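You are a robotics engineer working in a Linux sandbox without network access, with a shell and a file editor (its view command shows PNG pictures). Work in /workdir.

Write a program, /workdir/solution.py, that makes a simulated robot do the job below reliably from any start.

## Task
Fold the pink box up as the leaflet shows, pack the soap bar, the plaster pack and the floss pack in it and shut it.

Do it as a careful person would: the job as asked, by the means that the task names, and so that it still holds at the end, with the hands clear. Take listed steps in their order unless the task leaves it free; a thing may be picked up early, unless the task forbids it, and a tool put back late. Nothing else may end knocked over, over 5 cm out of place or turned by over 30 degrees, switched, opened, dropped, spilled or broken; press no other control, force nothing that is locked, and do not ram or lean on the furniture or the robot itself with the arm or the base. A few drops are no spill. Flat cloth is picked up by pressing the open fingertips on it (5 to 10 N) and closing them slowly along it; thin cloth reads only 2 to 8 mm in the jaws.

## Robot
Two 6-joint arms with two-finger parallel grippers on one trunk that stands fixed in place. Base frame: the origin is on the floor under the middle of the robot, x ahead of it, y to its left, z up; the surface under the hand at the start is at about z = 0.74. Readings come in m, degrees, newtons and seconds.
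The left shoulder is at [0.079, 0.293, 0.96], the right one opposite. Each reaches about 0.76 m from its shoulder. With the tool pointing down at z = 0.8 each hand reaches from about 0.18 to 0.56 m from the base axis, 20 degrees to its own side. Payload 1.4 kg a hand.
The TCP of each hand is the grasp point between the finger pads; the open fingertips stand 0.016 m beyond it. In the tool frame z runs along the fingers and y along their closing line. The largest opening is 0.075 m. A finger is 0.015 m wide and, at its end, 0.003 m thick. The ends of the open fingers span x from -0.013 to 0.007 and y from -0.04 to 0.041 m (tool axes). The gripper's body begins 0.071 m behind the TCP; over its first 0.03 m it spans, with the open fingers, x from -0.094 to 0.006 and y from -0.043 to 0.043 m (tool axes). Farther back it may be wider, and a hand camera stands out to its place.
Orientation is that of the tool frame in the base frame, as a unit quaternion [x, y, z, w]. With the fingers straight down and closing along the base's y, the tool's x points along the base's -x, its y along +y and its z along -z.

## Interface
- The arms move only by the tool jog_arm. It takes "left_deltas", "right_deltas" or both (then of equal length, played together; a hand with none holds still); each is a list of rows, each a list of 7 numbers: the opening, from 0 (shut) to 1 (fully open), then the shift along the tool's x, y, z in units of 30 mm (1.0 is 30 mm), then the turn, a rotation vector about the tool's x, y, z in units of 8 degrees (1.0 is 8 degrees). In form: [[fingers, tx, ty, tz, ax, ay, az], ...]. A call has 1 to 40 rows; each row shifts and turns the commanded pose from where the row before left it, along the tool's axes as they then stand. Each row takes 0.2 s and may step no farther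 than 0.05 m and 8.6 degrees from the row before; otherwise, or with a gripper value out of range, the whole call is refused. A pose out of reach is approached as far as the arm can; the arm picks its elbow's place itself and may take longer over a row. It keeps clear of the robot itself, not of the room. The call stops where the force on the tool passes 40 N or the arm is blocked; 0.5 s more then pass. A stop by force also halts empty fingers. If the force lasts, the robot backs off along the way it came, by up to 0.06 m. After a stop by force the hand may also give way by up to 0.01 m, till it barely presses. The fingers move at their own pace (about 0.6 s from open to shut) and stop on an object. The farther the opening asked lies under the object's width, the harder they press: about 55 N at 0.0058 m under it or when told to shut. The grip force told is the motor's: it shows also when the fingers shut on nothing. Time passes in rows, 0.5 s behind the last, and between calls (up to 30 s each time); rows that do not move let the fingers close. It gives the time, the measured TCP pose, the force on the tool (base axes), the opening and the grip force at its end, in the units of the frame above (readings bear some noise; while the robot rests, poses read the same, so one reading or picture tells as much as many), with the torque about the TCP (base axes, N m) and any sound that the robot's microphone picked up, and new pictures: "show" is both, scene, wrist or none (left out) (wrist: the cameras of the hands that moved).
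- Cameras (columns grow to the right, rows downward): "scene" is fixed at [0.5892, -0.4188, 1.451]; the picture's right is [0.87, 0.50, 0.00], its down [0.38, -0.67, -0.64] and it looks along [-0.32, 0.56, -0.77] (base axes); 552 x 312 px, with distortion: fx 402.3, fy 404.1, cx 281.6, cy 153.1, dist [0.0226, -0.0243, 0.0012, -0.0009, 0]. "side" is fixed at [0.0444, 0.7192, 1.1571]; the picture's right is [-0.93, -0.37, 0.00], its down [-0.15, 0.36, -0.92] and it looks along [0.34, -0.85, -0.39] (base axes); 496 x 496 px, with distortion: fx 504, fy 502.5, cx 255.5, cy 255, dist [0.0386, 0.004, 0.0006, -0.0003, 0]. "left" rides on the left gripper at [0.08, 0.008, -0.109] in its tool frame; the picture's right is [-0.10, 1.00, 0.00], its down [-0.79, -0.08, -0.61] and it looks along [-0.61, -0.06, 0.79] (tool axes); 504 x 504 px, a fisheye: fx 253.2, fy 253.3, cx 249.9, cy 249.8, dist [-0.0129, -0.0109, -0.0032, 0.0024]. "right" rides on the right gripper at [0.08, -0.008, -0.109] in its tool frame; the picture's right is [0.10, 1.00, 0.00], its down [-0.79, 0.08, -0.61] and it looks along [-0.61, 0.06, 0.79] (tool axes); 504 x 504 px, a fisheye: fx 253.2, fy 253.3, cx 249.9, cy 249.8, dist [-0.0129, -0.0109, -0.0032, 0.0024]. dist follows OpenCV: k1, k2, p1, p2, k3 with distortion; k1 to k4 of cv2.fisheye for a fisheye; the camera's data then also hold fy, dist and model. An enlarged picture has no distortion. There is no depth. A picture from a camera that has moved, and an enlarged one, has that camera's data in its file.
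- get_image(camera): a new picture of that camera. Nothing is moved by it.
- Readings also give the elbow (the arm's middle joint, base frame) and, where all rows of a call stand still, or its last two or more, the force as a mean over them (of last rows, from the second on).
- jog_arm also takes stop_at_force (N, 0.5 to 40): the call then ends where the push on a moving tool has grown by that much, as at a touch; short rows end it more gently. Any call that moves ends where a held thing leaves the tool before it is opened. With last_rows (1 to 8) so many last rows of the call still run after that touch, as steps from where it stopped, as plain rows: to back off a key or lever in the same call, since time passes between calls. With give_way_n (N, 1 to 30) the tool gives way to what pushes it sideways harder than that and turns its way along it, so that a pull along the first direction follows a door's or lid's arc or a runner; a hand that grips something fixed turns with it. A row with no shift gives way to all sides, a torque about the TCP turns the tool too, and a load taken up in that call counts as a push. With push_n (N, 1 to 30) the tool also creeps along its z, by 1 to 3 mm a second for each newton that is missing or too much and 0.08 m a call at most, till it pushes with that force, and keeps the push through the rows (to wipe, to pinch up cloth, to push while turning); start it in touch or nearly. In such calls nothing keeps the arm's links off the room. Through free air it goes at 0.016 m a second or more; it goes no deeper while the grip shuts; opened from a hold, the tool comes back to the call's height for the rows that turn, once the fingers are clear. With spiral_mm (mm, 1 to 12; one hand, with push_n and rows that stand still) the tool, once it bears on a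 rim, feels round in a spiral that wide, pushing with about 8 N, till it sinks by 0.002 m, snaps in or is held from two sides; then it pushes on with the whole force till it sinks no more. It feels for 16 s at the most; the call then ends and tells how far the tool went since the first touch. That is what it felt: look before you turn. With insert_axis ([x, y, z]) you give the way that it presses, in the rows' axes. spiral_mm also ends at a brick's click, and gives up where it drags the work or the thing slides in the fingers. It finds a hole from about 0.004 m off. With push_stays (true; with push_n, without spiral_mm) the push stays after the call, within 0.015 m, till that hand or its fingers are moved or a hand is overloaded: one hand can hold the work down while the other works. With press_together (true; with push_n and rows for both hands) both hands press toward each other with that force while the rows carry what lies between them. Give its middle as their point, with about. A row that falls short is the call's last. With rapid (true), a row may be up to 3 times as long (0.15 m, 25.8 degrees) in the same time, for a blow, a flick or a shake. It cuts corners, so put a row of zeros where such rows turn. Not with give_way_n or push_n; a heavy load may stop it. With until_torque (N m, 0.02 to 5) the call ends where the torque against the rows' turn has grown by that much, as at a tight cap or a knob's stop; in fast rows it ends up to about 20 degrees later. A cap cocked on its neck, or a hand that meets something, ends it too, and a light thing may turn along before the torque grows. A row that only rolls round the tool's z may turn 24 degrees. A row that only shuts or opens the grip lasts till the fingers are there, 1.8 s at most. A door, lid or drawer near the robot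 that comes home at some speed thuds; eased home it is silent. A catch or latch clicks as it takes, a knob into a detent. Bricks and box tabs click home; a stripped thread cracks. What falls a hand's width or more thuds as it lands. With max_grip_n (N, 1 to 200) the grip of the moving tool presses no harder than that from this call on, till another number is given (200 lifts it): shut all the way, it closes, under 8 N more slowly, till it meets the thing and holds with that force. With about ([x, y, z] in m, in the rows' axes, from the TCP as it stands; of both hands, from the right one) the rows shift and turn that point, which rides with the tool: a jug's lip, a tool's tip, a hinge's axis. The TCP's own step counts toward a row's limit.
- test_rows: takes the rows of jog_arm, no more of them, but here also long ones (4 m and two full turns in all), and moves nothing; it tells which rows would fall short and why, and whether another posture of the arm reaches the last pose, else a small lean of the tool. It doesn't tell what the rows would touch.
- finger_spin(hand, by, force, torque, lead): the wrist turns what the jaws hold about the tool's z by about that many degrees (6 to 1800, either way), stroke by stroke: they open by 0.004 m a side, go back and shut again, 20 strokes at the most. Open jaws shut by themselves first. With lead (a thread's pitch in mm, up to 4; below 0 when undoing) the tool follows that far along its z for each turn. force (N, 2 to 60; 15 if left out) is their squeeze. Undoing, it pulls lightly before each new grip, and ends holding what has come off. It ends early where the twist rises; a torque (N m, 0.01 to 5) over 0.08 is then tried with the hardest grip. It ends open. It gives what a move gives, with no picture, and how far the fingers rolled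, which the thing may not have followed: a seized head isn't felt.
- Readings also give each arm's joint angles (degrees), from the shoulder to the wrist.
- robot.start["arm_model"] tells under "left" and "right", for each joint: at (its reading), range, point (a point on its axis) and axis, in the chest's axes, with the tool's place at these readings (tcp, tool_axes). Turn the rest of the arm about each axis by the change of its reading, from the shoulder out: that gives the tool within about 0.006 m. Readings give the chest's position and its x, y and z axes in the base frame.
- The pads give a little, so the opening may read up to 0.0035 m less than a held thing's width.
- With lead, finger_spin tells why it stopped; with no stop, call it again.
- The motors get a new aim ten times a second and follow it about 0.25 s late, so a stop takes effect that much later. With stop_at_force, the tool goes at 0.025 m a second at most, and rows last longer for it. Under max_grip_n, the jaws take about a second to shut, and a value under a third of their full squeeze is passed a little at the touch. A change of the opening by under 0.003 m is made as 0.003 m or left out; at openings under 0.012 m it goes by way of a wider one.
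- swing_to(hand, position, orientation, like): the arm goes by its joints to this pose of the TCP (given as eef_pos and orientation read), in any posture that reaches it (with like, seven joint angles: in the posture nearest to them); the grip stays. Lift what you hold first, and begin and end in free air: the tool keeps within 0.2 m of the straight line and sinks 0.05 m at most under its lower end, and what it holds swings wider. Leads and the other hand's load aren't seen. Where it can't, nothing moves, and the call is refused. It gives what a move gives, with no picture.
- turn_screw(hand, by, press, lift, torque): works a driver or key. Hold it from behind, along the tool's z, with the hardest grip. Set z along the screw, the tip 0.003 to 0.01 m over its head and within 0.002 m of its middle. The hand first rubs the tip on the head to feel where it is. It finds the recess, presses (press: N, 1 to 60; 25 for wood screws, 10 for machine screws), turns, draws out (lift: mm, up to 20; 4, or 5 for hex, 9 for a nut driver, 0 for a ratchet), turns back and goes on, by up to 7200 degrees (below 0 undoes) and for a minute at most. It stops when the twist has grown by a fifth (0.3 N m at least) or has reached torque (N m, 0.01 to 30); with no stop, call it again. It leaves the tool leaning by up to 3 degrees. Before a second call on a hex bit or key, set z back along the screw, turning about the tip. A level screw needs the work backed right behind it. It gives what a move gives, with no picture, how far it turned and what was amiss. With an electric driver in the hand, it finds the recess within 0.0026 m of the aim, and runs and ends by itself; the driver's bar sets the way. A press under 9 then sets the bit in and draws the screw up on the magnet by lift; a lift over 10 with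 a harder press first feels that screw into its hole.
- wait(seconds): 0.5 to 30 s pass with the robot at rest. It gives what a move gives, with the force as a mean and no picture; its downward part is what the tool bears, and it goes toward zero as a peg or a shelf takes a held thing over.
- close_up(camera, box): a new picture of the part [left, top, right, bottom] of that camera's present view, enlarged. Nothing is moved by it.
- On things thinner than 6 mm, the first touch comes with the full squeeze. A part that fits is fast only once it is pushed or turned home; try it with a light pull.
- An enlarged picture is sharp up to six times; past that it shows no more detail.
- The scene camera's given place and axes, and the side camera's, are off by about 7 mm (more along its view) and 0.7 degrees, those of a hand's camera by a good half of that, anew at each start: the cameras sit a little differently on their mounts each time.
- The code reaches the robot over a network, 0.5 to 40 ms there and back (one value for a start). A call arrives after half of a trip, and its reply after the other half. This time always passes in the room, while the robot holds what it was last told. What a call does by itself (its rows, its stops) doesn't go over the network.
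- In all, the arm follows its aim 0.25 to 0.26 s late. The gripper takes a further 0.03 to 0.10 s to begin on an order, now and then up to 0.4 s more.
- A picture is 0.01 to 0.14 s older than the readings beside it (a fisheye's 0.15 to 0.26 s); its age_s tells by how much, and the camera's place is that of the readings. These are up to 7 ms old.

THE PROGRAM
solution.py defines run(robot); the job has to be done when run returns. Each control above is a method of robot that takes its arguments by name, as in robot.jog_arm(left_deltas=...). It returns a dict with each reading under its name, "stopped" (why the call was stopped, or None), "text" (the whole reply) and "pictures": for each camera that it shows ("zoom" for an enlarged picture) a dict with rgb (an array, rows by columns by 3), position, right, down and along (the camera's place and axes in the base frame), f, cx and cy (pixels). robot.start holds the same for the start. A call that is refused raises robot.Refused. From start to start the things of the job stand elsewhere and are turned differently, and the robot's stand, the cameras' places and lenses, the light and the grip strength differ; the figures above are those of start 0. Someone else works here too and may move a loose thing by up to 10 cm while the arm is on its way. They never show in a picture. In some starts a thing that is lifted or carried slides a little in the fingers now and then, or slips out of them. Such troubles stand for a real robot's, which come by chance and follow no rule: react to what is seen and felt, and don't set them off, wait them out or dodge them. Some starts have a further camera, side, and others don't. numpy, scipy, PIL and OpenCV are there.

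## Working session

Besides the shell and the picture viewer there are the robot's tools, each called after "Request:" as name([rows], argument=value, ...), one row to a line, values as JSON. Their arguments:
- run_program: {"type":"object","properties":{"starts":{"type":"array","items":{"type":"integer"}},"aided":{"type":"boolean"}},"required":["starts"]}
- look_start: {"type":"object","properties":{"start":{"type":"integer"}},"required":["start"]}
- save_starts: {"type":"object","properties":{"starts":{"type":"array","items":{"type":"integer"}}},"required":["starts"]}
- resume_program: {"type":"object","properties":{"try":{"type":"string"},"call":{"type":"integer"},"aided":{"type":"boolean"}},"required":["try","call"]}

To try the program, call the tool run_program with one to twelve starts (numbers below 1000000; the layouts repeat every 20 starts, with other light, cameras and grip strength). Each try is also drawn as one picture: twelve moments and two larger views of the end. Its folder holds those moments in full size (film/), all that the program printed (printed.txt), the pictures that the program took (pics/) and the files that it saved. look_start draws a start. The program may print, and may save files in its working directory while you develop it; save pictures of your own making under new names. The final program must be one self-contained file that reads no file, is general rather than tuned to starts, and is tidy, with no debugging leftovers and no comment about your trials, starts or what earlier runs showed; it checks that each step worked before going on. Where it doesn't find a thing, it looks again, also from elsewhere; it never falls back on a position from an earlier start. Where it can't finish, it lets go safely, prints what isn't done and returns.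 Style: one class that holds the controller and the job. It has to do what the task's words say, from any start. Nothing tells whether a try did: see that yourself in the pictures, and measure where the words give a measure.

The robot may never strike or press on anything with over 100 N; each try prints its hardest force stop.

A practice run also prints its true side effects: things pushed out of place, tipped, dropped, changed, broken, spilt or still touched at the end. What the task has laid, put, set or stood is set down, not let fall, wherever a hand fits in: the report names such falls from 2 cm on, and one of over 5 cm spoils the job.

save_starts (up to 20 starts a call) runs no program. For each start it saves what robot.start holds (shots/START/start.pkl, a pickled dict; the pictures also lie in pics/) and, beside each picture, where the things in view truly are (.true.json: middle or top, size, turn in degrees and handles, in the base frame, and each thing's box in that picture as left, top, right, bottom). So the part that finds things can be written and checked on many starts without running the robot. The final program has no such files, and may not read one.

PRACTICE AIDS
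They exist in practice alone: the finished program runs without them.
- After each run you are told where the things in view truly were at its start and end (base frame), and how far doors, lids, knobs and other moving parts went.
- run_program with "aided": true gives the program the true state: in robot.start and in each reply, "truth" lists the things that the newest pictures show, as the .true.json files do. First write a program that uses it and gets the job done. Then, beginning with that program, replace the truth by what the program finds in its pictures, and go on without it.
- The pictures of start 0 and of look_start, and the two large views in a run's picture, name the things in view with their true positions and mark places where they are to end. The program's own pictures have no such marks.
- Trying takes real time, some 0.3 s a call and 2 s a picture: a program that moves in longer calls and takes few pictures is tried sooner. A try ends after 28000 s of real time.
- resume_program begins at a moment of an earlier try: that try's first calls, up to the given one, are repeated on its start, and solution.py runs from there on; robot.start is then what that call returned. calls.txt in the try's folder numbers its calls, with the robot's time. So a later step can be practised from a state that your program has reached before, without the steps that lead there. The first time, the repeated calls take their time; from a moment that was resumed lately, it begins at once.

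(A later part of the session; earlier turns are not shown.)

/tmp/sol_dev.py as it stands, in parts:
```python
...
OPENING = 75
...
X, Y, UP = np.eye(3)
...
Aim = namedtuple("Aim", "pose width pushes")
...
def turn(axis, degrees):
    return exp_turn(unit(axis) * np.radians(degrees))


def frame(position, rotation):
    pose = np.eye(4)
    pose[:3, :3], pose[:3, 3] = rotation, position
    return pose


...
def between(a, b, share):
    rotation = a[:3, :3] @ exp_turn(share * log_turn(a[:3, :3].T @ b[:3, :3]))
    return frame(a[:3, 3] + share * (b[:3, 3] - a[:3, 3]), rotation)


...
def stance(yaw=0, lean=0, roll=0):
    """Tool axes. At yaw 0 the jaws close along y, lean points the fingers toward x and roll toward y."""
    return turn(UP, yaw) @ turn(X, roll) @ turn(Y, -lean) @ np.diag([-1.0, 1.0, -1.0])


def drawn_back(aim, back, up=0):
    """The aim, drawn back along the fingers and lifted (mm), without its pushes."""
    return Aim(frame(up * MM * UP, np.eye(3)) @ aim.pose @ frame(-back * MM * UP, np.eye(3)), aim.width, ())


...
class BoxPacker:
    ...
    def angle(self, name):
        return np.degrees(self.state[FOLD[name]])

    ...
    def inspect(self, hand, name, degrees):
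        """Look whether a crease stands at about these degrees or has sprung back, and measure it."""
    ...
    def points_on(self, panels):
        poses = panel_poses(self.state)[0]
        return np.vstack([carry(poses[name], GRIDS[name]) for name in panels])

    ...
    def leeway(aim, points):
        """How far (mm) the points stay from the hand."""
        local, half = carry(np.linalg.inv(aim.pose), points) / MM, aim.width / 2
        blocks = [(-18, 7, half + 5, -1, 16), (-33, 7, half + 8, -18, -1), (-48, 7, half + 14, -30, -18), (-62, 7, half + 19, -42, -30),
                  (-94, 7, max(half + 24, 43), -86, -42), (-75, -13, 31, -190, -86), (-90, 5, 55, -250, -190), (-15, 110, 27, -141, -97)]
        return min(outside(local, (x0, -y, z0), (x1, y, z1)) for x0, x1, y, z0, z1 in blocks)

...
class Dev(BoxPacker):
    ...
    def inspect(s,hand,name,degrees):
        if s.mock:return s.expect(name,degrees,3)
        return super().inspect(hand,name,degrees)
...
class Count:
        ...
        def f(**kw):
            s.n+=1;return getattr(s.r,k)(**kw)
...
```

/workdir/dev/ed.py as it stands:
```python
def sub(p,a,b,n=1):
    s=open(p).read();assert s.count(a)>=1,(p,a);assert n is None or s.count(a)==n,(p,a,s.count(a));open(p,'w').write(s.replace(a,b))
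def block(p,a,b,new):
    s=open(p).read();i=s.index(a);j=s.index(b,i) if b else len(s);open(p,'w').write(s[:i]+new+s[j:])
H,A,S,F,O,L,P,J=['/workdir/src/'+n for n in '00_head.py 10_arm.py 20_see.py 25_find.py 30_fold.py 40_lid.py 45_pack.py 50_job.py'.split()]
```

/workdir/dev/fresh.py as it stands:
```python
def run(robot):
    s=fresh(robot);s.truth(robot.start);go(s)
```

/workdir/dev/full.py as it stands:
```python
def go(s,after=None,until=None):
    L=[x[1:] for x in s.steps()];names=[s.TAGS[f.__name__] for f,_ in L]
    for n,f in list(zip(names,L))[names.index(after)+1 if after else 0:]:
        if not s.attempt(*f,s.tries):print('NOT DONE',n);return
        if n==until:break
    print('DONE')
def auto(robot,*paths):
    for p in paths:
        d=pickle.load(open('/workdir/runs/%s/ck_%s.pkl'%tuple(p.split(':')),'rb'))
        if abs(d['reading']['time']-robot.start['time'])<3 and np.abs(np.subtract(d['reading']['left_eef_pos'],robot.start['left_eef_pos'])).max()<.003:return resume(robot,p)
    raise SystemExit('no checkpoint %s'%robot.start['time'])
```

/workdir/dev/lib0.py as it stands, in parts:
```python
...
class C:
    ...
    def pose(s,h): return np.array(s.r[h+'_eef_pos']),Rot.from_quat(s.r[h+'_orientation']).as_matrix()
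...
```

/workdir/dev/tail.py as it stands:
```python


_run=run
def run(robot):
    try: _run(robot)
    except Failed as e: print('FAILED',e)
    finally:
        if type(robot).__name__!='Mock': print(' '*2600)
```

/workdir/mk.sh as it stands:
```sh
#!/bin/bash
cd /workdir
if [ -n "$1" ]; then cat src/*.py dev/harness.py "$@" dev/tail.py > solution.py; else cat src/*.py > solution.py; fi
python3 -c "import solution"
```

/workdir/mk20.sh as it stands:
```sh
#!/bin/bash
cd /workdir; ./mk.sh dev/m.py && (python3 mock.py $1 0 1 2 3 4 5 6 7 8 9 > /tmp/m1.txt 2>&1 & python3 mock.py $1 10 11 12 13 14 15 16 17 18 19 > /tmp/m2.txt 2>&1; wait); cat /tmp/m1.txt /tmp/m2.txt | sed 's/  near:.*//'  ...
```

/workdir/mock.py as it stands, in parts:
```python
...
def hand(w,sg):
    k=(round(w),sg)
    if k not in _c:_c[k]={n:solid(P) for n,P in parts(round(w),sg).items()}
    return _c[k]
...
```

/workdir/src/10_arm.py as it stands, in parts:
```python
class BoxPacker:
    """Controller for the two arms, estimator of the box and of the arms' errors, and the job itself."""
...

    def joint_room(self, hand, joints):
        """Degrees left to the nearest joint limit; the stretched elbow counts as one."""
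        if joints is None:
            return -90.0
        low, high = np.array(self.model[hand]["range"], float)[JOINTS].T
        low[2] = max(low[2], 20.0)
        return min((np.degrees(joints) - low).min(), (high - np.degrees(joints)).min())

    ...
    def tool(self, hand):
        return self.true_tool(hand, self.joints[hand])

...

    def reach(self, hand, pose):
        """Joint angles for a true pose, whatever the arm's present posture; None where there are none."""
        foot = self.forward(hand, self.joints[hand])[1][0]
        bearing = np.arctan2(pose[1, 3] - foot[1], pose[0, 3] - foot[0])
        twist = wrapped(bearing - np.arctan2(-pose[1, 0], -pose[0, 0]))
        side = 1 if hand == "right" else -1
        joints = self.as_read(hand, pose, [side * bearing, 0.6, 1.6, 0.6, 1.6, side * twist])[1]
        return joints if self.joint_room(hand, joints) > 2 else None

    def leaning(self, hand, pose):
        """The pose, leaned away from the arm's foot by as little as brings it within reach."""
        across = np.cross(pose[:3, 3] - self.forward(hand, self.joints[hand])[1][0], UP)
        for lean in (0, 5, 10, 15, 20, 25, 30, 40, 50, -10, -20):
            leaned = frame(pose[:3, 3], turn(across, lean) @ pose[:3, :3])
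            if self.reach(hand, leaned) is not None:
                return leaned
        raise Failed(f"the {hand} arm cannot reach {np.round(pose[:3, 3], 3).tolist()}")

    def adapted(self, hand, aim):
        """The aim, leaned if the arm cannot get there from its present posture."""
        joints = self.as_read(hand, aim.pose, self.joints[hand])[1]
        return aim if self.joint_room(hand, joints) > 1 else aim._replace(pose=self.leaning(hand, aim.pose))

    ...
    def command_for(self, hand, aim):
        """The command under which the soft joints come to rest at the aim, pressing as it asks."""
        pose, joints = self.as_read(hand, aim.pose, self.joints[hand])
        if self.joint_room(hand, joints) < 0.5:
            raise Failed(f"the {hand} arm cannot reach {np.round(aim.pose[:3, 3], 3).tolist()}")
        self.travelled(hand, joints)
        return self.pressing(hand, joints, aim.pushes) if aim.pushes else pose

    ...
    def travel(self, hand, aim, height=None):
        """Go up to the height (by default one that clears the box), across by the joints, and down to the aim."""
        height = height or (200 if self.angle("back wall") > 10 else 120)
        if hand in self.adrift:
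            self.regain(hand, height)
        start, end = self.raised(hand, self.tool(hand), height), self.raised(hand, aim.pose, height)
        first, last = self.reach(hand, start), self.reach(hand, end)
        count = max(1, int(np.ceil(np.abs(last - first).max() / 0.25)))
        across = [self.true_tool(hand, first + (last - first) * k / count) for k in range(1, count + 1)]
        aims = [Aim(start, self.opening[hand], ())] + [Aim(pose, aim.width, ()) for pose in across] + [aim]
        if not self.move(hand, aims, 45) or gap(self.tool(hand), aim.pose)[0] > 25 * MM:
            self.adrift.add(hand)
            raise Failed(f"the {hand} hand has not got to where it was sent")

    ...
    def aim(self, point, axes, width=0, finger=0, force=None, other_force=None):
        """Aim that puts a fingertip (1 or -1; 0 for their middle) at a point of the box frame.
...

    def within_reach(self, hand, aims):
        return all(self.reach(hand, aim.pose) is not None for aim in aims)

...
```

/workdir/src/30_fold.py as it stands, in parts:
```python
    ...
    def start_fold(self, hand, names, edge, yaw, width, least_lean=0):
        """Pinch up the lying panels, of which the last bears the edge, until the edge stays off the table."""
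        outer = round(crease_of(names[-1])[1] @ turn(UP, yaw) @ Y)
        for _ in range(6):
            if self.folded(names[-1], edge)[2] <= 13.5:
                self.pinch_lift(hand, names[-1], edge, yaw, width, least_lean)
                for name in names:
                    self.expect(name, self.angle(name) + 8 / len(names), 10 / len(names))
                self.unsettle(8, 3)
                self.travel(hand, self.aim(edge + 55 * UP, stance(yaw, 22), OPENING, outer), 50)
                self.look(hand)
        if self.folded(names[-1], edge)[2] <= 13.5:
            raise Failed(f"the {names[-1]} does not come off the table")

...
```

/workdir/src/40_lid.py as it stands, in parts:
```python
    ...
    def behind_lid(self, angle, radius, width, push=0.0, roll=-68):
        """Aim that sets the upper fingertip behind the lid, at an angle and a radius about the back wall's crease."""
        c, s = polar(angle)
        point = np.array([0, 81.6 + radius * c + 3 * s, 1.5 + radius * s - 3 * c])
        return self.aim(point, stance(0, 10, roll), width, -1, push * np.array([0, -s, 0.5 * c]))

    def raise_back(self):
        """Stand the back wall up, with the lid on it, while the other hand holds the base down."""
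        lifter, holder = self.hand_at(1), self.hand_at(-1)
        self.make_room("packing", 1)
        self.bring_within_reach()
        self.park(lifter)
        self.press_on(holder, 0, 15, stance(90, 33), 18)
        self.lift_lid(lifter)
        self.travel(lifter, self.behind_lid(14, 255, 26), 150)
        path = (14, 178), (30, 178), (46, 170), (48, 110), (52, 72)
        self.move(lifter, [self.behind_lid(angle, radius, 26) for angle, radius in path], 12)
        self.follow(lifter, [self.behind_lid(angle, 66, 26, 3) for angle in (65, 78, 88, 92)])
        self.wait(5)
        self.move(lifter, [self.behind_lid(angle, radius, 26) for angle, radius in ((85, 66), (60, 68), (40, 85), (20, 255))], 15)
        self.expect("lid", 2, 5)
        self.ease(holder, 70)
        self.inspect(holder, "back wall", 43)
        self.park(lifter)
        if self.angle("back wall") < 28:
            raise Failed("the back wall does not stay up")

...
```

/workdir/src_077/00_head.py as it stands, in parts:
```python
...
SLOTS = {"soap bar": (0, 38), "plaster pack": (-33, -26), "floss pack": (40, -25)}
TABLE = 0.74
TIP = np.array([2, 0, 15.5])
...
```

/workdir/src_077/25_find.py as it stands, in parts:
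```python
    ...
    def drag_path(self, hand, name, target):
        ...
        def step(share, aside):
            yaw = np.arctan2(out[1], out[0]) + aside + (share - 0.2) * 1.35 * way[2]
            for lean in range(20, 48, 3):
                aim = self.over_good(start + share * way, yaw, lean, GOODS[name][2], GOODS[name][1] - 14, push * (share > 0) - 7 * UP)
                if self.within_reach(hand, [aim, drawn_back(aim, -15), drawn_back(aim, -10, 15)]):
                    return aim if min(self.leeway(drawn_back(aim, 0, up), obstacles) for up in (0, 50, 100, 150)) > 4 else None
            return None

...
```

```bash
cd /workdir; cat > /tmp/e3.py <<'EOF'
exec(open('dev/ed.py').read())
sub(A, '''    def joint_room(self, hand, joints):
        """Degrees left to the nearest joint limit; the stretched elbow counts as one."""''', '''    def joint_room(self, hand, joints, bent=30):
        """Degrees left to the nearest joint limit. The arm is unsteady when stretched, so the elbow has to stay bent that much."""''')
sub(A, '''max(low[2], 20.0)''', '''max(low[2], bent)''')
sub(A, '''return aim if self.joint_room(hand, joints) > 1 else''', '''return aim if self.joint_room(hand, joints, 20) > 1 else''')
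sub(A, '''        if self.joint_room(hand, joints) < 0.5:''', '''        if self.joint_room(hand, joints, 20) < 0.5:''')
sub(A, '''        """The pose, leaned away from the arm's foot by as little as brings it within reach."""''', '''        """The pose, leaned away from the arm's foot by as little as brings it within reach, and twisted if that won't do."""''')
sub(A, '''        for lean in (0, 5, 10, 15, 20, 25, 30, 40, 50, -10, -20):
            leaned = frame(pose[:3, 3], turn(across, lean) @ pose[:3, :3])''', '''        for twist, lean in product((0, 15, -15), (0, 5, 10, 15, 20, 25, 30, 40, 50, -10, -20)):
            leaned = frame(pose[:3, 3], turn(across, lean) @ turn(UP, twist) @ pose[:3, :3])''')
sub(O, '''                self.travel(hand, self.aim(edge + 55 * UP, stance(yaw, 22), OPENING, outer), 50)
''', '''                above = self.aim(edge + 55 * UP, stance(yaw, 22), OPENING, outer)
                self.travel(hand, above._replace(pose=self.leaning(hand, above.pose)), 50)
''')
EOF
python3 /tmp/e3.py; time ./mk20.sh -; grep -c MOCK /tmp/m1.txt /tmp/m2.txt; grep -h 'FAILED\|Error' /tmp/m1.txt /tmp/m2.txt | head
```

```text
0 D so(506 173 87) drag soap bar to [505.7 173. 87. ] S 1(355 -30 4) shift to [355. -30. 4.] S 1(335 -90 4) shift to [335. -90. 4.] S 1(360 -75 -4) shift to [360. -75. -4.] S 1(345 -25 0) shift to [345. -25. 0.] mock time 608
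1 D fl(504 -157 -81) drag floss pack to [ 504.1 -157. -81. ] S 1(355 45 176) shift to [355. 45. 176.] S 1(340 90 174) shift to [340. 90. 174.] S 1(340 60 188) shift to [340. 60. 188.] S 1(335 40 180) shift to [335. 40. 180.] mock time 624
2 D fl(505 -121 -79) drag floss pack to [ 505.1 -121. -79. ] S 1(365 -30 0) shift to [365. -30. 0.] S 1(345 -90 2) shift to [345. -90. 2.] S 1(370 -90 -2) shift to [370. -90. -2.] S 1(345 -40 0) shift to [345. -40. 0.] mock time 615
3 D pl(494 -45 -83) drag plaster pack to [493.6 -45. -83. ] D fl(495 -157 -116) drag floss pack to [ 495.2 -157. -116. ] S 1(350 -30 2) shift to [350. -30. 2.] S 1(335 -90 4) shift to [335. -90. 4.] S 1(360 -60 -4) shift to [360. -60. -4.] S 1(340 -40 0) shift to [340. -40. 0.] mock time 620
4 D [ (440 -30 0) S -1(375 -30 0) shift to [375. -30. 0.] S 1(395 -30 0) shift to [395. -30. 0.] S 1(395 -90 0) shift to [395. -90. 0.] S 1(405 -90 -6) shift to [405. -90. -6.] S 1(395 -40 0) shift to [395. -40. 0.] D pl(556 -60 -110) drag plaster pack to [ 556. -60. -110.] FAILED the plaster pack is out of reach ['raise_back', 
5 S 1(365 -30 0) shift to [365. -30. 0.] S 1(360 -90 0) shift to [360. -90. 0.] S 1(380 -90 0) shift to [380. -90. 0.] S 1(360 -40 0) shift to [360. -40. 0.] mock time 598
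6 D fl(499 -120 -66) drag floss pack to [ 499.3 -120. -66. ] S 1(355 -45 6) shift to [355. -45. 6.] S 1(345 -120 2) shift to [ 345. -120. 2.] S 1(365 -75 -2) shift to [365. -75. -2.] S 1(340 -40 0) shift to [340. -40. 0.] mock time 623
7 D fl(491 -178 -124) drag floss pack to [ 491.4 -178. -124. ] S 1(350 0 4) shift to [350. 0. 4.] S 1(340 -30 2) shift to [340. -30. 2.] S 1(335 -75 6) shift to [335. -75. 6.] S 1(350 -60 -6) shift to [350. -60. -6.] S 1(340 -40 0) shift to [340. -40. 0.] mock time 632
8 D fl(576 -118 55) drag floss pack to [ 575.7 -118. 55. ] S -1(365 -30 0) shift to [365. -30. 0.] S 1(360 -90 0) shift to [360. -90. 0.] S 1(380 -90 0) shift to [380. -90. 0.] S 1(360 -40 0) shift to [360. -40. 0.] D pl(544 36 -73) drag plaster pack to [544. 36. -73.] D so(555 198 -83) drag soap bar to [555. 198. -83.] mock tim
9 S -1(365 -30 0) shift to [365. -30. 0.] S 1(360 -90 0) shift to [360. -90. 0.] S 1(380 -90 0) shift to [380. -90. 0.] S 1(360 -40 0) shift to [360. -40. 0.] D fl(547 -34 -113) drag floss pack to [ 547. -34. -113.] D pl(551 64 -76) drag plaster pack to [551. 64. -76.] D so(572 194 -78) drag soap bar to [572. 194. -78.] mock tim
10 D [ (355 -30 2) S 1(360 -90 0) shift to [360. -90. 0.] S 1(380 -90 0) shift to [380. -90. 0.] S 1(360 -40 0) shift to [360. -40. 0.] D pl(531 -100 -90) drag plaster pack to [ 531. -100. -90.] D so(504 44 -102) drag soap bar to [ 504. 44. -102.] mock time 621
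11 D [ (440 -30 0) S -1(375 -30 0) shift to [375. -30. 0.] S 1(395 -30 0) shift to [395. -30. 0.] S 1(395 -90 0) shift to [395. -90. 0.] S 1(405 -90 -6) shift to [405. -90. -6.] S 1(395 -40 0) shift to [395. -40. 0.] D pl(556 -50 -110) drag plaster pack to [ 556. -50. -110.] D so(590 125 -55) drag soap bar to [590. 125. -55.] mo
12 S 1(355 -30 4) shift to [355. -30. 4.] D pl(501 58 -95) drag plaster pack to [500.8 58. -95. ] S 1(345 -90 6) shift to [345. -90. 6.] S 1(370 -75 -2) shift to [370. -75. -2.] S 1(340 -40 0) shift to [340. -40. 0.] mock time 606
13 D [ (440 -30 0) S -1(375 -30 0) shift to [375. -30. 0.] S 1(395 -30 0) shift to [395. -30. 0.] S 1(395 -90 0) shift to [395. -90. 0.] S 1(405 -90 -6) shift to [405. -90. -6.] S 1(395 -40 0) shift to [395. -40. 0.] D so(545 -12 -141) drag soap bar to [ 545. -12. -141.] D fl(558 -109 -99) drag floss pack to [ 558. -109. -99.] D
14 S 1(355 -30 0) shift to [355. -30. 0.] S 1(350 -75 0) shift to [350. -75. 0.] S 1(345 -75 -8) shift to [345. -75. -8.] S 1(340 -40 0) shift to [340. -40. 0.] mock time 599
15 S -1(375 -30 0) shift to [375. -30. 0.] S 1(395 -30 0) shift to [395. -30. 0.] S 1(395 -90 0) shift to [395. -90. 0.] S 1(405 -90 -6) shift to [405. -90. -6.] S 1(395 -40 0) shift to [395. -40. 0.] D pl(580 -111 -117) drag plaster pack to [ 580. -111. -117.] D so(559 71 -72) drag soap bar to [559. 71. -72.] D fl(547 -261 -77)
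16 D fl(501 -211 -110) drag floss pack to [ 500.6 -211. -110. ] D [ (355 -30 2) S 1(360 -90 0) shift to [360. -90. 0.] S 1(380 -90 0) shift to [380. -90. 0.] S 1(360 -40 0) shift to [360. -40. 0.] D pl(526 -90 -88) drag plaster pack to [526. -90. -88.] D so(507 71 -108) drag soap bar to [ 507. 71. -108.] mock time 627
17 D fl(491 -231 -68) drag floss pack to [ 490.5 -231. -68. ] S 1(365 -15 4) shift to [365. -15. 4.] S 1(340 -75 2) shift to [340. -75. 2.] S 1(360 -75 -4) shift to [360. -75. -4.] S 1(345 -40 2) shift to [345. -40. 2.] mock time 606
18 S 1(365 -30 0) shift to [365. -30. 0.] S 1(360 -90 0) shift to [360. -90. 0.] S 1(380 -90 0) shift to [380. -90. 0.] S 1(360 -40 0) shift to [360. -40. 0.] D pl(511 4 -99) drag plaster pack to [511. 4. -99.] mock time 610
19 S 1(355 -45 6) shift to [355. -45. 6.] S 1(340 -90 2) shift to [340. -90. 2.] S 1(375 -120 0) shift to [ 375. -120. 0.] S 1(350 -40 2) shift to [350. -40. 2.] mock time 602
/tmp/m1.txt:0
/tmp/m2.txt:0
   FAILED the plaster pack is out of reach ['raise_back', 'bring_within_reach', 'w', 'drag', 'drag', 'drag_path']
FAILED the plaster pack is out of reach
real	4m37.486s
user	7m52.575s
sys	0m0.364s
```

```bash
cd /workdir; cat > /tmp/e4.py <<'EOF'
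exec(open('dev/ed.py').read())
sub(A, '''    def reach(self, hand, pose):''', '''    def reach(self, hand, pose, bent=30):''')
sub(A, '''return joints if self.joint_room(hand, joints) > 2 else None''', '''return joints if self.joint_room(hand, joints, bent) > 2 else None''')
sub(A, '''    def within_reach(self, hand, aims):
        return all(self.reach(hand, aim.pose) is not None for aim in aims)''', '''    def within_reach(self, hand, aims, bent=30):
        return all(self.reach(hand, aim.pose, bent) is not None for aim in aims)''')
sub(F, '''[aim, drawn_back(aim, -15), drawn_back(aim, -10, 15)]):''', '''[aim, drawn_back(aim, -15), drawn_back(aim, -10, 15)], 20):''')
EOF
python3 /tmp/e4.py; ./mk.sh dev/m.py; python3 mock.py - 4 2>&1 | tr -d '\n' | sed 's/drag [a-z ]* to [^]]*]//g; s/shift to [^]]*]//g' | cut -c1-600; echo; cat dev/harness.py | head -150
```

```text
start 4 D [ (440 -30 0) S -1(375 -30 0)    S 1(395 -30 0)    S 1(395 -90 0)    S 1(405 -90 -6)    S 1(395 -40 0)    D pl(556 -60 -110)    D fl(601 -140 -128)    D so(577 114 -66)     mock time 662


import pickle, time, inspect
np.set_printoptions(precision=1, suppress=True, linewidth=190)
SHORT={'far side':'FS','near side':'NS','far front ear':'ff','near front ear':'nf','far back ear':'fb','near back ear':'nb','front wall':'FW','wall top':'WT','inner wall':'IW','back wall':'BW','lid':'LID','far wing':'fw','near wing':'nw','flap':'FL'}
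def truth_name(k,handed):
    f,n=('right','left') if handed>0 else ('left','right')
    return k.replace('far',f).replace('near ',n+' ').replace('wing','lid wing').replace('flap','lid flap')
class Dev(BoxPacker):
    tries=4;verbose=1;cheat=False;finger=0;clicks=0;adrift=set()
    def truth(s,r=None):
        d=s.__dict__.setdefault('known',{})
        d.update({t['name'].replace('pink box ',''):t for t in (r or s.reading).get('truth',[])});return d
    def true_shape(s):
        t=s.truth();b=t.get('pink box');sh=s.state[:SHAPE].copy()
        if b is None or s.mock:return sh
        sh[:2]=b['centre'][:2];sh[3]=np.radians(b['yaw'])
        for k in SHORT:
            n=truth_name(k,sh[HANDED])
            if n in t:sh[FOLD[k]]=np.radians(t[n]['now'])
        return sh
    @property
    def mock(s): return type(s.robot.r).__name__=='Mock'
    def say(s,tag,*hands):
        if s.mock:return
        t=s.truth();b=t.get('pink box');o='%5.1f #%d %s:'%(s.reading['time'],s.robot.n,tag)
        for h in hands:o+=' %s%s w%.1f g%.0f F%s'%(h[0].upper(),s.fingertip(h,s.finger),s.width(h),s.reading[h+'_grip_force'],np.round(s.reading[h+'_force']).astype(int))
        if b:
            sh=s.true_shape();o+=' box(%.0f %.0f %.1f t%.0f)'%(sh[0]*1000,sh[1]*1000,b['yaw'],b['tilt'])
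            o+=' '+' '.join('%s%.0f'%(SHORT[k],np.degrees(sh[FOLD[k]])) for k in SHORT if abs(sh[FOLD[k]])>0.015)
        ex=[l for l in s.reading['text'].split('\n') if not l.startswith(('left_','right_','chest','time','stops so','left joints','right joints','truth'))]
        print(o,*[e[:200] for e in ex])
    def box_from_truth(s):
        t=s.truth(s.robot.start)['pink box'];s.state[:5]=t['centre'][0],t['centre'][1],0.74,np.radians(t['yaw']),np.sign(np.cos(np.radians(t['yaw'])))
    def caller(s):
        own={n for n in dir(Dev) if n in Dev.__dict__}|{'move','move_both','jog','travel','settle','ease','follow','trace'}
        for f in inspect.stack(0)[2:]:
            if f.function not in own and not f.function.startswith('<'):return f.function
    def jog(s,steps,**k):
        if s.mock:s.robot.r.tag=s.caller()
        q0={h:s.read_joints(h) for h in steps};r=super().jog(steps,**k)
        if not s.mock:
            with open('jogs.pkl','ab') as f:pickle.dump(dict(n=s.robot.n,who=s.caller(),ok=r,q0=q0,steps=steps,reading={k:v for k,v in s.reading.items() if k not in('pictures','text','truth')}),f)
        if s.verbose>1 or not r or 'heard' in s.reading:s.say(s.caller(),*steps)
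        return r
    split=False
    def move(s,hand,aims,*a,**k):
        if not s.split:return super().move(hand,aims,*a,**k)
        return all([super(Dev,s).move(hand,[aim],*a,**k) for aim in aims])
    def inspect(s,hand,name,degrees):
        if s.mock:return s.expect(name,degrees,3)
        return super().inspect(hand,name,degrees)
    def fit_view(s,name,view):
        r=super().fit_view(name,view);s.misses.append(round(r*1000));return r
    def look(s,name,view=None):
        if s.mock:return View(s.robot.start['pictures'][name],np.eye(4))
        view=view or BoxPacker.view(s,name);s.misses=[]
        before={k:(v.copy() if hasattr(v,'copy') else v) for k,v in s.__dict__.items() if k in('state','covariance','joints','slack')}
        t0=s.tool(name)
        try:return super().look(name,view)
        finally:
            sh=s.true_shape();d=s.state[:SHAPE]-sh;d[3]=(d[3]+np.pi)%(2*np.pi)-np.pi
            pickle.dump(dict(before,name=name,picture=view.picture,true=sh,after=s.state.copy(),reading={k:v for k,v in s.reading.items() if k not in('pictures','text')},model=s.model,chest=s.chest,mount=s.mount),open('look_%03d.pkl'%s.robot.n,'wb'))
            if s.verbose:print('   look #%d %s %s: m%s err%s %.1f'%(s.robot.n,name,s.caller(),s.misses,d[:3]*1000,np.degrees(d[3])),*['%s%+.0f'%(SHORT[k],np.degrees(d[FOLD[k]])) for k in SHORT if abs(d[FOLD[k]])>0.035],'hand%s'%((s.tool(name)-t0)[:3,3]*1000))
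    TAGS=dict(set_up='cal',fold_sides='sides',fold_ears='ears',fold_front='front',fold_lid='lid',raise_back='back',pack='packed',shut='end')
    def attempt(s,step,*a):
        class W:
            def __eq__(w,o):return step==o
            def __ne__(w,o):return step!=o
            def __call__(w):
                try:step()
                except Exception as e:
                    import traceback;s.say('MISHAP %s %s'%(type(e).__name__,[x.name for x in traceback.extract_tb(e.__traceback__)][1:]));raise
        r=super().attempt(W(),*a)
        if step.__name__ in('set_up','pack','shut') and r and not s.mock:print(s.goods_err(GOODS))
        if r:s.ckpt(s.TAGS[step.__name__])
        return r
    def find_box(s,creases):
        if s.mock:return
        V=[];v0=s.view;s.view=lambda n:V.append((n,v0(n))) or V[-1][1]
        before={k:(v.copy() if hasattr(v,'copy') else v) for k,v in s.__dict__.items() if k in('state','covariance','joints','slack','model','chest','mount')}
        try:super().find_box(creases)
        finally:del s.view
        sh=s.true_shape();d=s.state[:SHAPE]-sh;pickle.dump(dict(before,V=[(n,v.picture) for n,v in V],true=sh),open('fbox_%03d.pkl'%s.robot.n,'wb'))
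        print('   find_box #%d err%s %.1f'%(s.robot.n,d[:3]*1000,(np.degrees(d[3])+180)%360-180),*['%s%+.0f'%(SHORT[k],np.degrees(d[FOLD[k]])) for k in SHORT if abs(d[FOLD[k]])>0.035])
    def crease(s,name):
        super().crease(name);s.say('creased '+name)
    def goods_err(s,names):
        t=s.truth();o=[]
        for g in names:
            p={**s.goods,**s.packed}[g]
            if g in t:o.append('%s(%.0f %.0f %.0f) true(%.0f %.0f %.0f %.0f t%d)'%(g[:4],p[0]*1000,p[1]*1000,np.degrees(p[2]),*np.array(t[g]['centre'])*1000,t[g]['yaw'],t[g]['tilt']))
        return ' '.join(o)
    def search_good(s,name,views,*a,**k):
        if not s.mock:pickle.dump(dict(v=[tuple(v) for v in views],name=name,a=a,state=s.state,goods=s.goods,T=s.truth()),open('view_%03d.pkl'%s.robot.n,'wb'))
        r=super().search_good(name,views,*a,**k);s.score=r[1];return r
    def sight(s,hand,name,*a):
        r=super().sight(hand,name,*a);print('   sight #%d %s %s sc%.2f %s'%(s.robot.n,s.caller(),r,s.score,s.goods_err([name])));return r
    def shift_box(s,side,place):
        print('   shift to',place*[1000,1000,57.3]);r=super().shift_box(side,place);s.say('shifted');return r
    def drag(s,name,target):
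        print('   drag',name,'to',target*[1000,1000,57.3]);return super().drag(name,target)
    def zoom(s,cam,P,w):
        if s.mock:return
        P=carry(box_frame(s.state),np.array(P)*MM);p=s.robot.start['pictures'][cam]
        c=s.camera(cam,p)[0];u=project(p,c,P);k=p['f']*w*MM/((P-c[:3,3])@c[:3,2])/2;H,W=p['rgb'].shape[:2];ky=k*H/W
        return s.robot.close_up(camera=cam,box=[int(max(0,u[0]-k)),int(max(0,u[1]-ky)),int(min(W,u[0]+k)),int(min(H,u[1]+ky))])
    def ckpt(s,tag):
        if s.mock:return
        s.say('CKPT '+tag)
        d={k:v for k,v in s.__dict__.items() if k not in('robot',)};d['start0']=s.robot.start;d['n']=s.robot.n
        pickle.dump(d,open('ck_%s.pkl'%tag,'wb'))
class Count:
    def __init__(s,r,n=0): s.r=r;s.n=n;s.start=r.start;s.Refused=r.Refused
    def __getattr__(s,k):
        def f(**kw):
            s.n+=1;return getattr(s.r,k)(**kw)
        return f
def fresh(robot,cls=None):
    s=(cls or Dev)(Count(robot))
    if s.mock:robot.bind(s)
    return s
def resume(robot,path,cls=None):
    d=pickle.load(open('/workdir/runs/%s/ck_%s.pkl'%tuple(path.split(':')),'rb'));s=object.__new__(cls or Dev);st=d.pop('start0');n=d.pop('n');s.__dict__.update(d);s.robot=Count(robot,n);s.robot.start=st
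    if s.mock:robot.r=dict(s.reading);robot.bind(s)
    return s
```

```bash
cd /workdir; cat > dev/m_tr.py <<'EOF'
_run=run
def run(robot):
    mv=BoxPacker.move
    def move(s,hand,aims,pace=30,**k):
        import inspect
        fs=[f.function for f in inspect.stack(0)[1:7]]
        if 'travel' in fs[:2] and s.angle('back wall')>10 and len(aims)>2:
            pts=s.points_on(('lid','flap','far wing','near wing','back wall'))
            poses=[s.tool(hand)]+[a.pose for a in aims]
            L=[min(s.leeway(Aim(between(a,b,t),aims[-1].width,()),pts) for t in (.25,.5,.75,1)) for a,b in zip(poses,poses[1:])]
            if min(L)<30:print('TRAV',[f for f in fs if f not in('move','travel','w','step')][:2],hand[0],'up %.0f across %.0f down %.0f'%(L[0],min(L[1:-1]),L[-1]))
        return mv(s,hand,aims,pace,**k)
    BoxPacker.move=move
    try:_run(robot)
    finally:BoxPacker.move=mv
EOF
./mk.sh dev/m.py dev/m_tr.py; (python3 mock.py - 0 1 3 4 6 7 > /tmp/m1.txt 2>&1 & python3 mock.py - 9 10 13 14 15 19 > /tmp/m2.txt 2>&1; wait); cat /tmp/m1.txt /tmp/m2.txt | grep -o 'start [0-9]*\|TRAV.*\|FAILED.*' | tr '\n' ';' | sed "s/start /\n/g; s/TRAV //g; s/'//g" | cut -c1-420
```

```text
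0;
9;
```

```bash
cd /workdir; tail -5 /tmp/m1.txt | cut -c1-300; cat dev/tail.py
```

```text
  File "/workdir/solution.py", line 1994, in run
    try:_run(robot)
        ~~~~^^^^^^^
  [Previous line repeated 995 more times]
RecursionError: maximum recursion depth exceeded


_run=run
def run(robot):
    try: _run(robot)
    except Failed as e: print('FAILED',e)
    finally:
        if type(robot).__name__!='Mock': print(' '*2600)
```

```bash
cd /workdir; sed -i 's/_run/_run0/g' dev/m_tr.py; ./mk.sh dev/m.py dev/m_tr.py; (python3 mock.py - 0 1 3 4 6 7 > /tmp/m1.txt 2>&1 & python3 mock.py - 9 10 13 14 15 19 > /tmp/m2.txt 2>&1; wait); cat /tmp/m1.txt /tmp/m2.txt | grep -o 'start [0-9]*\|TRAV.*\|FAILED.*\|.*Error.*' | tr '\n' ';' | sed "s/start /\n/g; s/TRAV //g; s/'//g" | cut -c1-420
```

```text
0;[raise_back, run] l up 14 across 6 down 41;[go_over, hover] l up 79 across 31 down 17;[park, shut] l up 49 across 19 down 79;[park, shut] l up 42 across 11 down 81;
1;[raise_back, run] r up 14 across 6 down 41;[go_over, hover] r up 87 across 31 down 26;[go_over, hover] r up 87 across 39 down 20;[park, shut] r up 42 across 11 down 88;
3;[raise_back, run] l up 14 across 5 down 41;[go_over, hover] l up 87 across 31 down 16;[park, shut] l up 49 across 19 down 87;[park, shut] l up 42 across 12 down 88;
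4;[raise_back, run] l up 14 across 4 down 41;[go_over, hover] l up 101 across 27 down 22;[park, shut] l up 48 across 19 down 101;[park, shut] l up 42 across 15 down 101;
6;[raise_back, run] l up 14 across 5 down 41;[go_over, hover] l up 87 across 36 down 29;[go_over, hover] l up 87 across 33 down 14;[park, shut] l up 49 across 19 down 87;[park, shut] l up 42 across 12 down 88;
7;[raise_back, run] l up 14 across 5 down 41;[go_over, hover] l up 87 across 28 down 20;[go_over, hover] l up 87 across 30 down 12;[park, shut] l up 49 across 19 down 87;[park, shut] l up 42 across 12 down 88;
9;[raise_back, run] l up 14 across 5 down 41;[park, shut] l up 49 across 19 down 88;[park, shut] l up 42 across 13 down 88;
10;[raise_back, run] l up 14 across 5 down 41;[go_over, hover] l up 88 across 25 down 12;[park, go_over] l up 48 across 18 down 88;[park, shut] l up 42 across 13 down 88;
13;[raise_back, run] l up 14 across 4 down 41;[go_over, hover] l up 101 across 39 down 28;[park, shut] l up 79 across 29 down 101;[park, shut] l up 42 across 15 down 101;
14;[raise_back, run] l up 14 across 5 down 41;[park, go_over] l up 49 across 19 down 87;[park, shut] l up 42 across 12 down 88;
15;[raise_back, run] l up 14 across 4 down 41;[go_over, hover] l up 101 across 19 down 14;[park, go_over] l up 48 across 19 down 101;[park, shut] l up 42 across 15 down 101;
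19;[raise_back, run] l up 14 across 5 down 41;[go_over, hover] l up 87 across 30 down 25;[go_over, hover] l up 85 across 26 down 14;[park, shut] l up 49 across 20 down 87;[park, shut] l up 42 across 12 down 88;
```

```bash
cd /workdir; cat > /tmp/e5.py <<'EOF'
exec(open('dev/ed.py').read())
sub(A, '''(200 if self.angle("back wall") > 10 else 120)''', '''(220 if self.angle("back wall") > 10 else 120)''')
sub(L, '''self.behind_lid(14, 255, 26), 150)''', '''self.behind_lid(14, 255, 26), 170)''')
EOF
python3 /tmp/e5.py; grep -n ', 200)' src/*.py | cut -c1-150; ./mk.sh dev/m.py;  (python3 mock.py - 1 4 10 > /tmp/m1.txt 2>&1 & python3 mock.py - 11 15 18 > /tmp/m2.txt 2>&1; wait); cat /tmp/m1.txt /tmp/m2.txt | grep -o 'start [0-9]*\|MOCK.*\|FAILED.*\|.*Error.*\|mock time.*' | tr '\n' ';'; rm -rf src_078; cp -r src src_078; ./mk.sh dev/full.py dev/fresh.py; echo ok
```

```text
src/25_find.py:49:            self.travel(hand, Aim(pose, OPENING, ()), 200)
src/25_find.py:61:            self.park(hand, 200)
src/25_find.py:68:        self.travel(hand, Aim(pose, OPENING, ()), 200)
src/25_find.py:77:                self.park(hand, 200)
src/25_find.py:150:                self.park(hand, 200)
src/50_job.py:17:            self.park(hand, 200)
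start 1;mock time 626;start 4;mock time 663;start 10;mock time 622;start 11;mock time 649;start 15;mock time 650;start 18;mock time 611;ok
```

```bash
cd /workdir; sed -i 's/, 200)$/, ALOFT)/' src/25_find.py src/50_job.py; sed -i 's/(220 if self.angle/(ALOFT if self.angle/' src/10_arm.py; sed -i 's/^TABLE = 0.74$/TABLE = 0.74\nALOFT = 220/' src/00_head.py; grep -n ALOFT src/*.py | cut -c1-130; rm -rf src_078; cp -r src src_078; ./mk.sh dev/full.py dev/fresh.py
```

```text
src/00_head.py:68:ALOFT = 220
src/10_arm.py:268:        height = height or (ALOFT if self.angle("back wall") > 10 else 120)
src/25_find.py:49:            self.travel(hand, Aim(pose, OPENING, ()), ALOFT)
src/25_find.py:61:            self.park(hand, ALOFT)
src/25_find.py:68:        self.travel(hand, Aim(pose, OPENING, ()), ALOFT)
src/25_find.py:77:                self.park(hand, ALOFT)
src/25_find.py:150:                self.park(hand, ALOFT)
src/50_job.py:17:            self.park(hand, ALOFT)
```

Request:
run_program(starts=[81,82,84,86,88,89,90,91,93,96,98,99], aided=true)

```text
start 81: the program ran to its end; ended at 1272 s after 793 calls; force stops 0; side effects: none; picture: runs/078_start81/film.png
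truly, at the start (base frame, m): pink box middle [0.3, 0.032, 0.741], turned 161.0 degrees; soap bar middle [0.501, 0.209, 0.75], turned -96.0 degrees; pink box inside top [0.299, 0.03, 0.743], turned 161.0 degrees; plaster pack middle [0.493, -0.046, 0.749], turned -54.0 degrees; floss pack middle [0.444, -0.157, 0.749], turned -81.0 degrees; pink box left lid wing middle [0.328, -0.2, 0.741], turned to 0.0 degrees (shut 90.0, open 0.0); pink box left back ear middle [0.371, -0.104, 0.741], turned to 0.0 degrees (shut 90.0, open 0.0); pink box inner wall middle [0.352, 0.185, 0.741], turned to 0.0 degrees (shut 90.0, open 0.0); pink box wall top middle [0.343, 0.159, 0.741], turned to -0.0 degrees (shut 90.0, open 0.0); pink box lid middle [0.233, -0.164, 0.741], turned to 0.0 degrees (shut 90.0, open 0.0); pink box front wall middle [0.334, 0.132, 0.741], turned to -0.0 degrees (shut 90.0, open 0.0); pink box back wall middle [0.266, -0.069, 0.741], turned to -0.0 degrees (shut 90.0, open 0.0); pink box right front ear middle [0.229, 0.169, 0.741], turned to -0.0 degrees (shut 90.0, open 0.0); pink box left side middle [0.405, -0.004, 0.741], turned to -0.0 degrees (shut 90.0, open 0.0); pink box lid flap middle [0.202, -0.256, 0.741], turned to 0.0 degrees (shut 90.0, open 0.0); pink box left front ear middle [0.439, 0.098, 0.741], turned to -0.0 degrees (shut 90.0, open 0.0)
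truly, at the end (base frame, m): pink box middle [0.342, 0.037, 0.741], turned -180.0 degrees; soap bar middle [0.336, 0.003, 0.753], turned 0.0 degrees; pink box inside top [0.342, 0.035, 0.743], turned -180.0 degrees; plaster pack middle [0.308, 0.063, 0.752], turned -1.0 degrees; floss pack middle [0.38, 0.063, 0.752], turned -180.0 degrees; thread guard middle [0.323, -0.387, 0.756], turned 0.0 degrees; thread guard middle [0.237, -0.387, 0.762], turned 0.0 degrees; guard board middle [0.28, -0.43, 0.752], turned -90.0 degrees; thread guard middle [0.323, -0.473, 0.756], turned 0.0 degrees; thread guard middle [0.237, -0.473, 0.762], turned 0.0 degrees; spare wheel middle [0.44, -0.37, 0.752], turned 0.0 degrees; spare wheel middle [0.44, -0.495, 0.752], turned 0.0 degrees; pink box wall top middle [0.342, 0.116, 0.791], turned to 80.0 degrees (shut 90.0, open 0.0); pink box right front ear middle [0.284, 0.115, 0.766], turned to 89.6 degrees (shut 90.0, open 0.0); pink box front wall middle [0.342, 0.119, 0.766], turned to 89.5 degrees (shut 90.0, open 0.0); pink box inner wall middle [0.342, 0.112, 0.768], turned to 99.0 degrees (shut 90.0, open 0.0)
truly, parts that move: pink box left lid wing turns from 90 (shut) to 0 (open) degrees: 0 at the start, 0 to 156 on the way, 91.1 at the end; pink box left back ear turns from 90 (shut) to 0 (open) degrees: 0 at the start, -3.3 to 164.5 on the way, 89.5 at the end; pink box inner wall turns from 90 (shut) to 0 (open) degrees: 0 at the start, -0.1 to 127.3 on the way, 99 at the end; pink box wall top turns from 90 (shut) to 0 (open) degrees: -0 at the start, -0.3 to 80.9 on the way, 80 at the end; pink box lid turns from 90 (shut) to 0 (open) degrees: 0 at the start, -0.3 to 94.9 on the way, 94.9 at the end; pink box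 front wall turns from 90 (shut) to 0 (open) degrees: -0 at the start, -0.1 to 90.8 on the way, 89.5 at the end; pink box back wall turns from 90 (shut) to 0 (open) degrees: -0 at the start, -1.2 to 90.7 on the way, 87.6 at the end; pink box right front ear turns from 90 (shut) to 0 (open) degrees: -0 at the start, -5.9 to 162.4 on the way, 89.6 at the end

start 82: the program ran to its end; ended at 1275 s after 805 calls; force stops 0; side effects: none; picture: runs/078_start82/film.png
truly, at the start (base frame, m): pink box middle [0.304, -0.175, 0.741], turned 6.0 degrees; soap bar middle [0.504, 0.048, 0.75], turned -94.0 degrees; pink box inside top [0.304, -0.174, 0.743], turned 6.0 degrees; plaster pack middle [0.5, -0.296, 0.749], turned 111.0 degrees; floss pack middle [0.489, -0.121, 0.749], turned -79.0 degrees; pink box lid middle [0.284, 0.031, 0.741], turned to 0.0 degrees (shut 90.0, open 0.0); pink box left lid wing middle [0.184, 0.024, 0.741], turned to 0.0 degrees (shut 90.0, open 0.0); pink box lid flap middle [0.275, 0.127, 0.741], turned to 0.0 degrees (shut 90.0, open 0.0); pink box back wall middle [0.294, -0.07, 0.741], turned to -0.0 degrees (shut 90.0, open 0.0); pink box inner wall middle [0.32, -0.336, 0.741], turned to 0.0 degrees (shut 90.0, open 0.0); pink box wall top middle [0.317, -0.309, 0.741], turned to -0.0 degrees (shut 90.0, open 0.0); pink box front wall middle [0.315, -0.281, 0.741], turned to -0.0 degrees (shut 90.0, open 0.0); pink box right lid wing middle [0.384, 0.044, 0.741], turned to 0.0 degrees (shut 90.0, open 0.0); pink box right front ear middle [0.425, -0.271, 0.741], turned to -0.0 degrees (shut 90.0, open 0.0); pink box left back ear middle [0.184, -0.081, 0.741], turned to 0.0 degrees (shut 90.0, open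 0.0); pink box right back ear middle [0.405, -0.059, 0.741], turned to 0.0 degrees (shut 90.0, open 0.0)
truly, at the end (base frame, m): pink box middle [0.343, -0.035, 0.741], turned 0.0 degrees; soap bar middle [0.337, 0.004, 0.753], turned 0.0 degrees; pink box inside top [0.343, -0.033, 0.743], turned 0.0 degrees; plaster pack middle [0.307, -0.064, 0.752], turned -180.0 degrees; floss pack middle [0.378, -0.064, 0.752], turned 180.0 degrees; thread guard middle [0.323, -0.487, 0.756], turned 0.0 degrees; thread guard middle [0.237, -0.487, 0.762], turned 0.0 degrees; guard board middle [0.28, -0.53, 0.752], turned -90.0 degrees; spare wheel middle [0.44, -0.47, 0.752], turned 0.0 degrees; thread guard middle [0.323, -0.573, 0.756], turned 0.0 degrees; pink box wall top middle [0.343, -0.114, 0.791], turned to 79.8 degrees (shut 90.0, open 0.0); thread guard middle [0.237, -0.573, 0.762], turned 0.0 degrees; teal t-shirt middle [0.395, 0.563, 0.762], its own corners (two of the hem, then the upper outer ends) [[0.339, 0.517, 0.757], [0.342, 0.549, 0.741], [0.398, 0.534, 0.741], [0.341, 0.666, 0.741]], the middle of its top edge [0.429, 0.578, 0.744], 23% lying open; pink box left front ear middle [0.286, -0.114, 0.766], turned to 89.6 degrees (shut 90.0, open 0.0); pink box front wall middle [0.343, -0.117, 0.766], turned to 89.5 degrees (shut 90.0, open 0.0); pink box inner wall middle [0.343, -0.11, 0.768], turned to 99.2 degrees (shut 90.0, open 0.0)
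truly, parts that move: pink box lid turns from 90 (shut) to 0 (open) degrees: 0 at the start, -0.3 to 94.9 on the way, 94.9 at the end; pink box left lid wing turns from 90 (shut) to 0 (open) degrees: 0 at the start, 0 to 157.8 on the way, 92 at the end; pink box lid flap turns from 90 (shut) to 0 (open) degrees: 0 at the start, 0 to 113.1 on the way, 84.9 at the end; pink box back wall turns from 90 (shut) to 0 (open) degrees: -0 at the start, -0.9 to 90.7 on the way, 87.6 at the end; pink box inner wall turns from 90 (shut) to 0 (open) degrees: 0 at the start, 0 to 126.6 on the way, 99.2 at the end; pink box wall top turns from 90 (shut) to 0 (open) degrees: -0 at the start, -0.3 to 80.9 on the way, 79.8 at the end; pink box front wall turns from 90 (shut) to 0 (open) degrees: -0 at the start, -0.3 to 90.6 on the way, 89.5 at the end; pink box right lid wing turns from 90 (shut) to 0 (open) degrees: 0 at the start, 0 to 156.6 on the way, 91.5 at the end

start 84: the program ran to its end; ended at 1326 s after 766 calls; force stops 0; side effects: none; picture: runs/078_start84/film.png
truly, at the start (base frame, m): pink box middle [0.481, -0.008, 0.741], turned 10.0 degrees; soap bar middle [0.652, 0.114, 0.75], turned -86.0 degrees; pink box inside top [0.48, -0.007, 0.743], turned 10.0 degrees; plaster pack middle [0.661, 0.0, 0.749], turned -90.0 degrees; floss pack middle [0.661, -0.11, 0.749], turned -88.0 degrees; pink box left front ear middle [0.389, -0.133, 0.741], turned to -0.0 degrees (shut 90.0, open 0.0); pink box left back ear middle [0.354, 0.077, 0.741], turned to 0.0 degrees (shut 90.0, open 0.0); pink box left lid wing middle [0.346, 0.182, 0.741], turned to 0.0 degrees (shut 90.0, open 0.0); pink box left side middle [0.371, -0.027, 0.741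], turned to 0.0 degrees (shut 90.0, open 0.0); pink box wall top middle [0.503, -0.141, 0.741], turned to -0.0 degrees (shut 90.0, open 0.0); pink box back wall middle [0.463, 0.096, 0.741], turned to -0.0 degrees (shut 90.0, open 0.0); pink box front wall middle [0.499, -0.113, 0.741], turned to -0.0 degrees (shut 90.0, open 0.0); pink box inner wall middle [0.508, -0.168, 0.741], turned to 0.0 degrees (shut 90.0, open 0.0); pink box lid middle [0.446, 0.196, 0.741], turned to 0.0 degrees (shut 90.0, open 0.0); pink box lid flap middle [0.43, 0.291, 0.741], turned to 0.0 degrees (shut 90.0, open 0.0); pink box right lid wing middle [0.545, 0.216, 0.741], turned to 0.0 degrees (shut 90.0, open 0.0)
truly, at the end (base frame, m): pink box middle [0.4, -0.044, 0.742], turned -1.0 degrees; soap bar middle [0.652, 0.114, 0.75], turned -86.0 degrees; pink box inside top [0.4, -0.042, 0.743], turned -1.0 degrees; plaster pack middle [0.661, 0.0, 0.749], turned -90.0 degrees; floss pack middle [0.661, -0.11, 0.749], turned -88.0 degrees; thread guard middle [0.387, -0.437, 0.762], turned 0.0 degrees; pink box lid flap middle [0.406, 0.25, 0.759], turned to 59.7 degrees (shut 90.0, open 0.0); thread guard middle [0.387, -0.523, 0.762], turned 0.0 degrees; pink box left lid wing middle [0.323, 0.168, 0.76], turned to 91.6 degrees (shut 90.0, open 0.0); guard board middle [0.43, -0.48, 0.752], turned -90.0 degrees; thread guard middle [0.473, -0.437, 0.756], turned 0.0 degrees; pink box lid middle [0.404, 0.163, 0.741], turned to 0.1 degrees (shut 90.0, open 0.0); thread guard middle [0.473, -0.523, 0.756], turned 0.0 degrees; pink box wall top middle [0.398, -0.123, 0.791], turned to 82.7 degrees (shut 90.0, open 0.0); pink box left front ear middle [0.34, -0.121, 0.767], turned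 to 89.6 degrees (shut 90.0, open 0.0); pink box front wall middle [0.398, -0.126, 0.766], turned to 89.5 degrees (shut 90.0, open 0.0)
truly, parts that move: pink box left front ear turns from 90 (shut) to 0 (open) degrees: -0 at the start, -4.1 to 163.7 on the way, 89.6 at the end; pink box left back ear turns from 90 (shut) to 0 (open) degrees: 0 at the start, -4.1 to 166 on the way, 94.3 at the end; pink box left lid wing turns from 90 (shut) to 0 (open) degrees: 0 at the start, 0 to 156.9 on the way, 91.6 at the end; pink box left side turns from 90 (shut) to 0 (open) degrees: 0 at the start, 0 to 136.5 on the way, 88.8 at the end; pink box wall top turns from 90 (shut) to 0 (open) degrees: -0 at the start, -0.3 to 83.6 on the way, 82.7 at the end; pink box back wall turns from 90 (shut) to 0 (open) degrees: -0 at the start, -0.7 to 0.7 on the way, -0.2 at the end; pink box front wall turns from 90 (shut) to 0 (open) degrees: -0 at the start, -0.1 to 90.8 on the way, 89.5 at the end; pink box inner wall turns from 90 (shut) to 0 (open) degrees: 0 at the start, 0 to 126.3 on the way, 96.4 at the end

start 86: the program ran to its end; ended at 1282 s after 808 calls; force stops 0; side effects: none; picture: runs/078_start86/film.png
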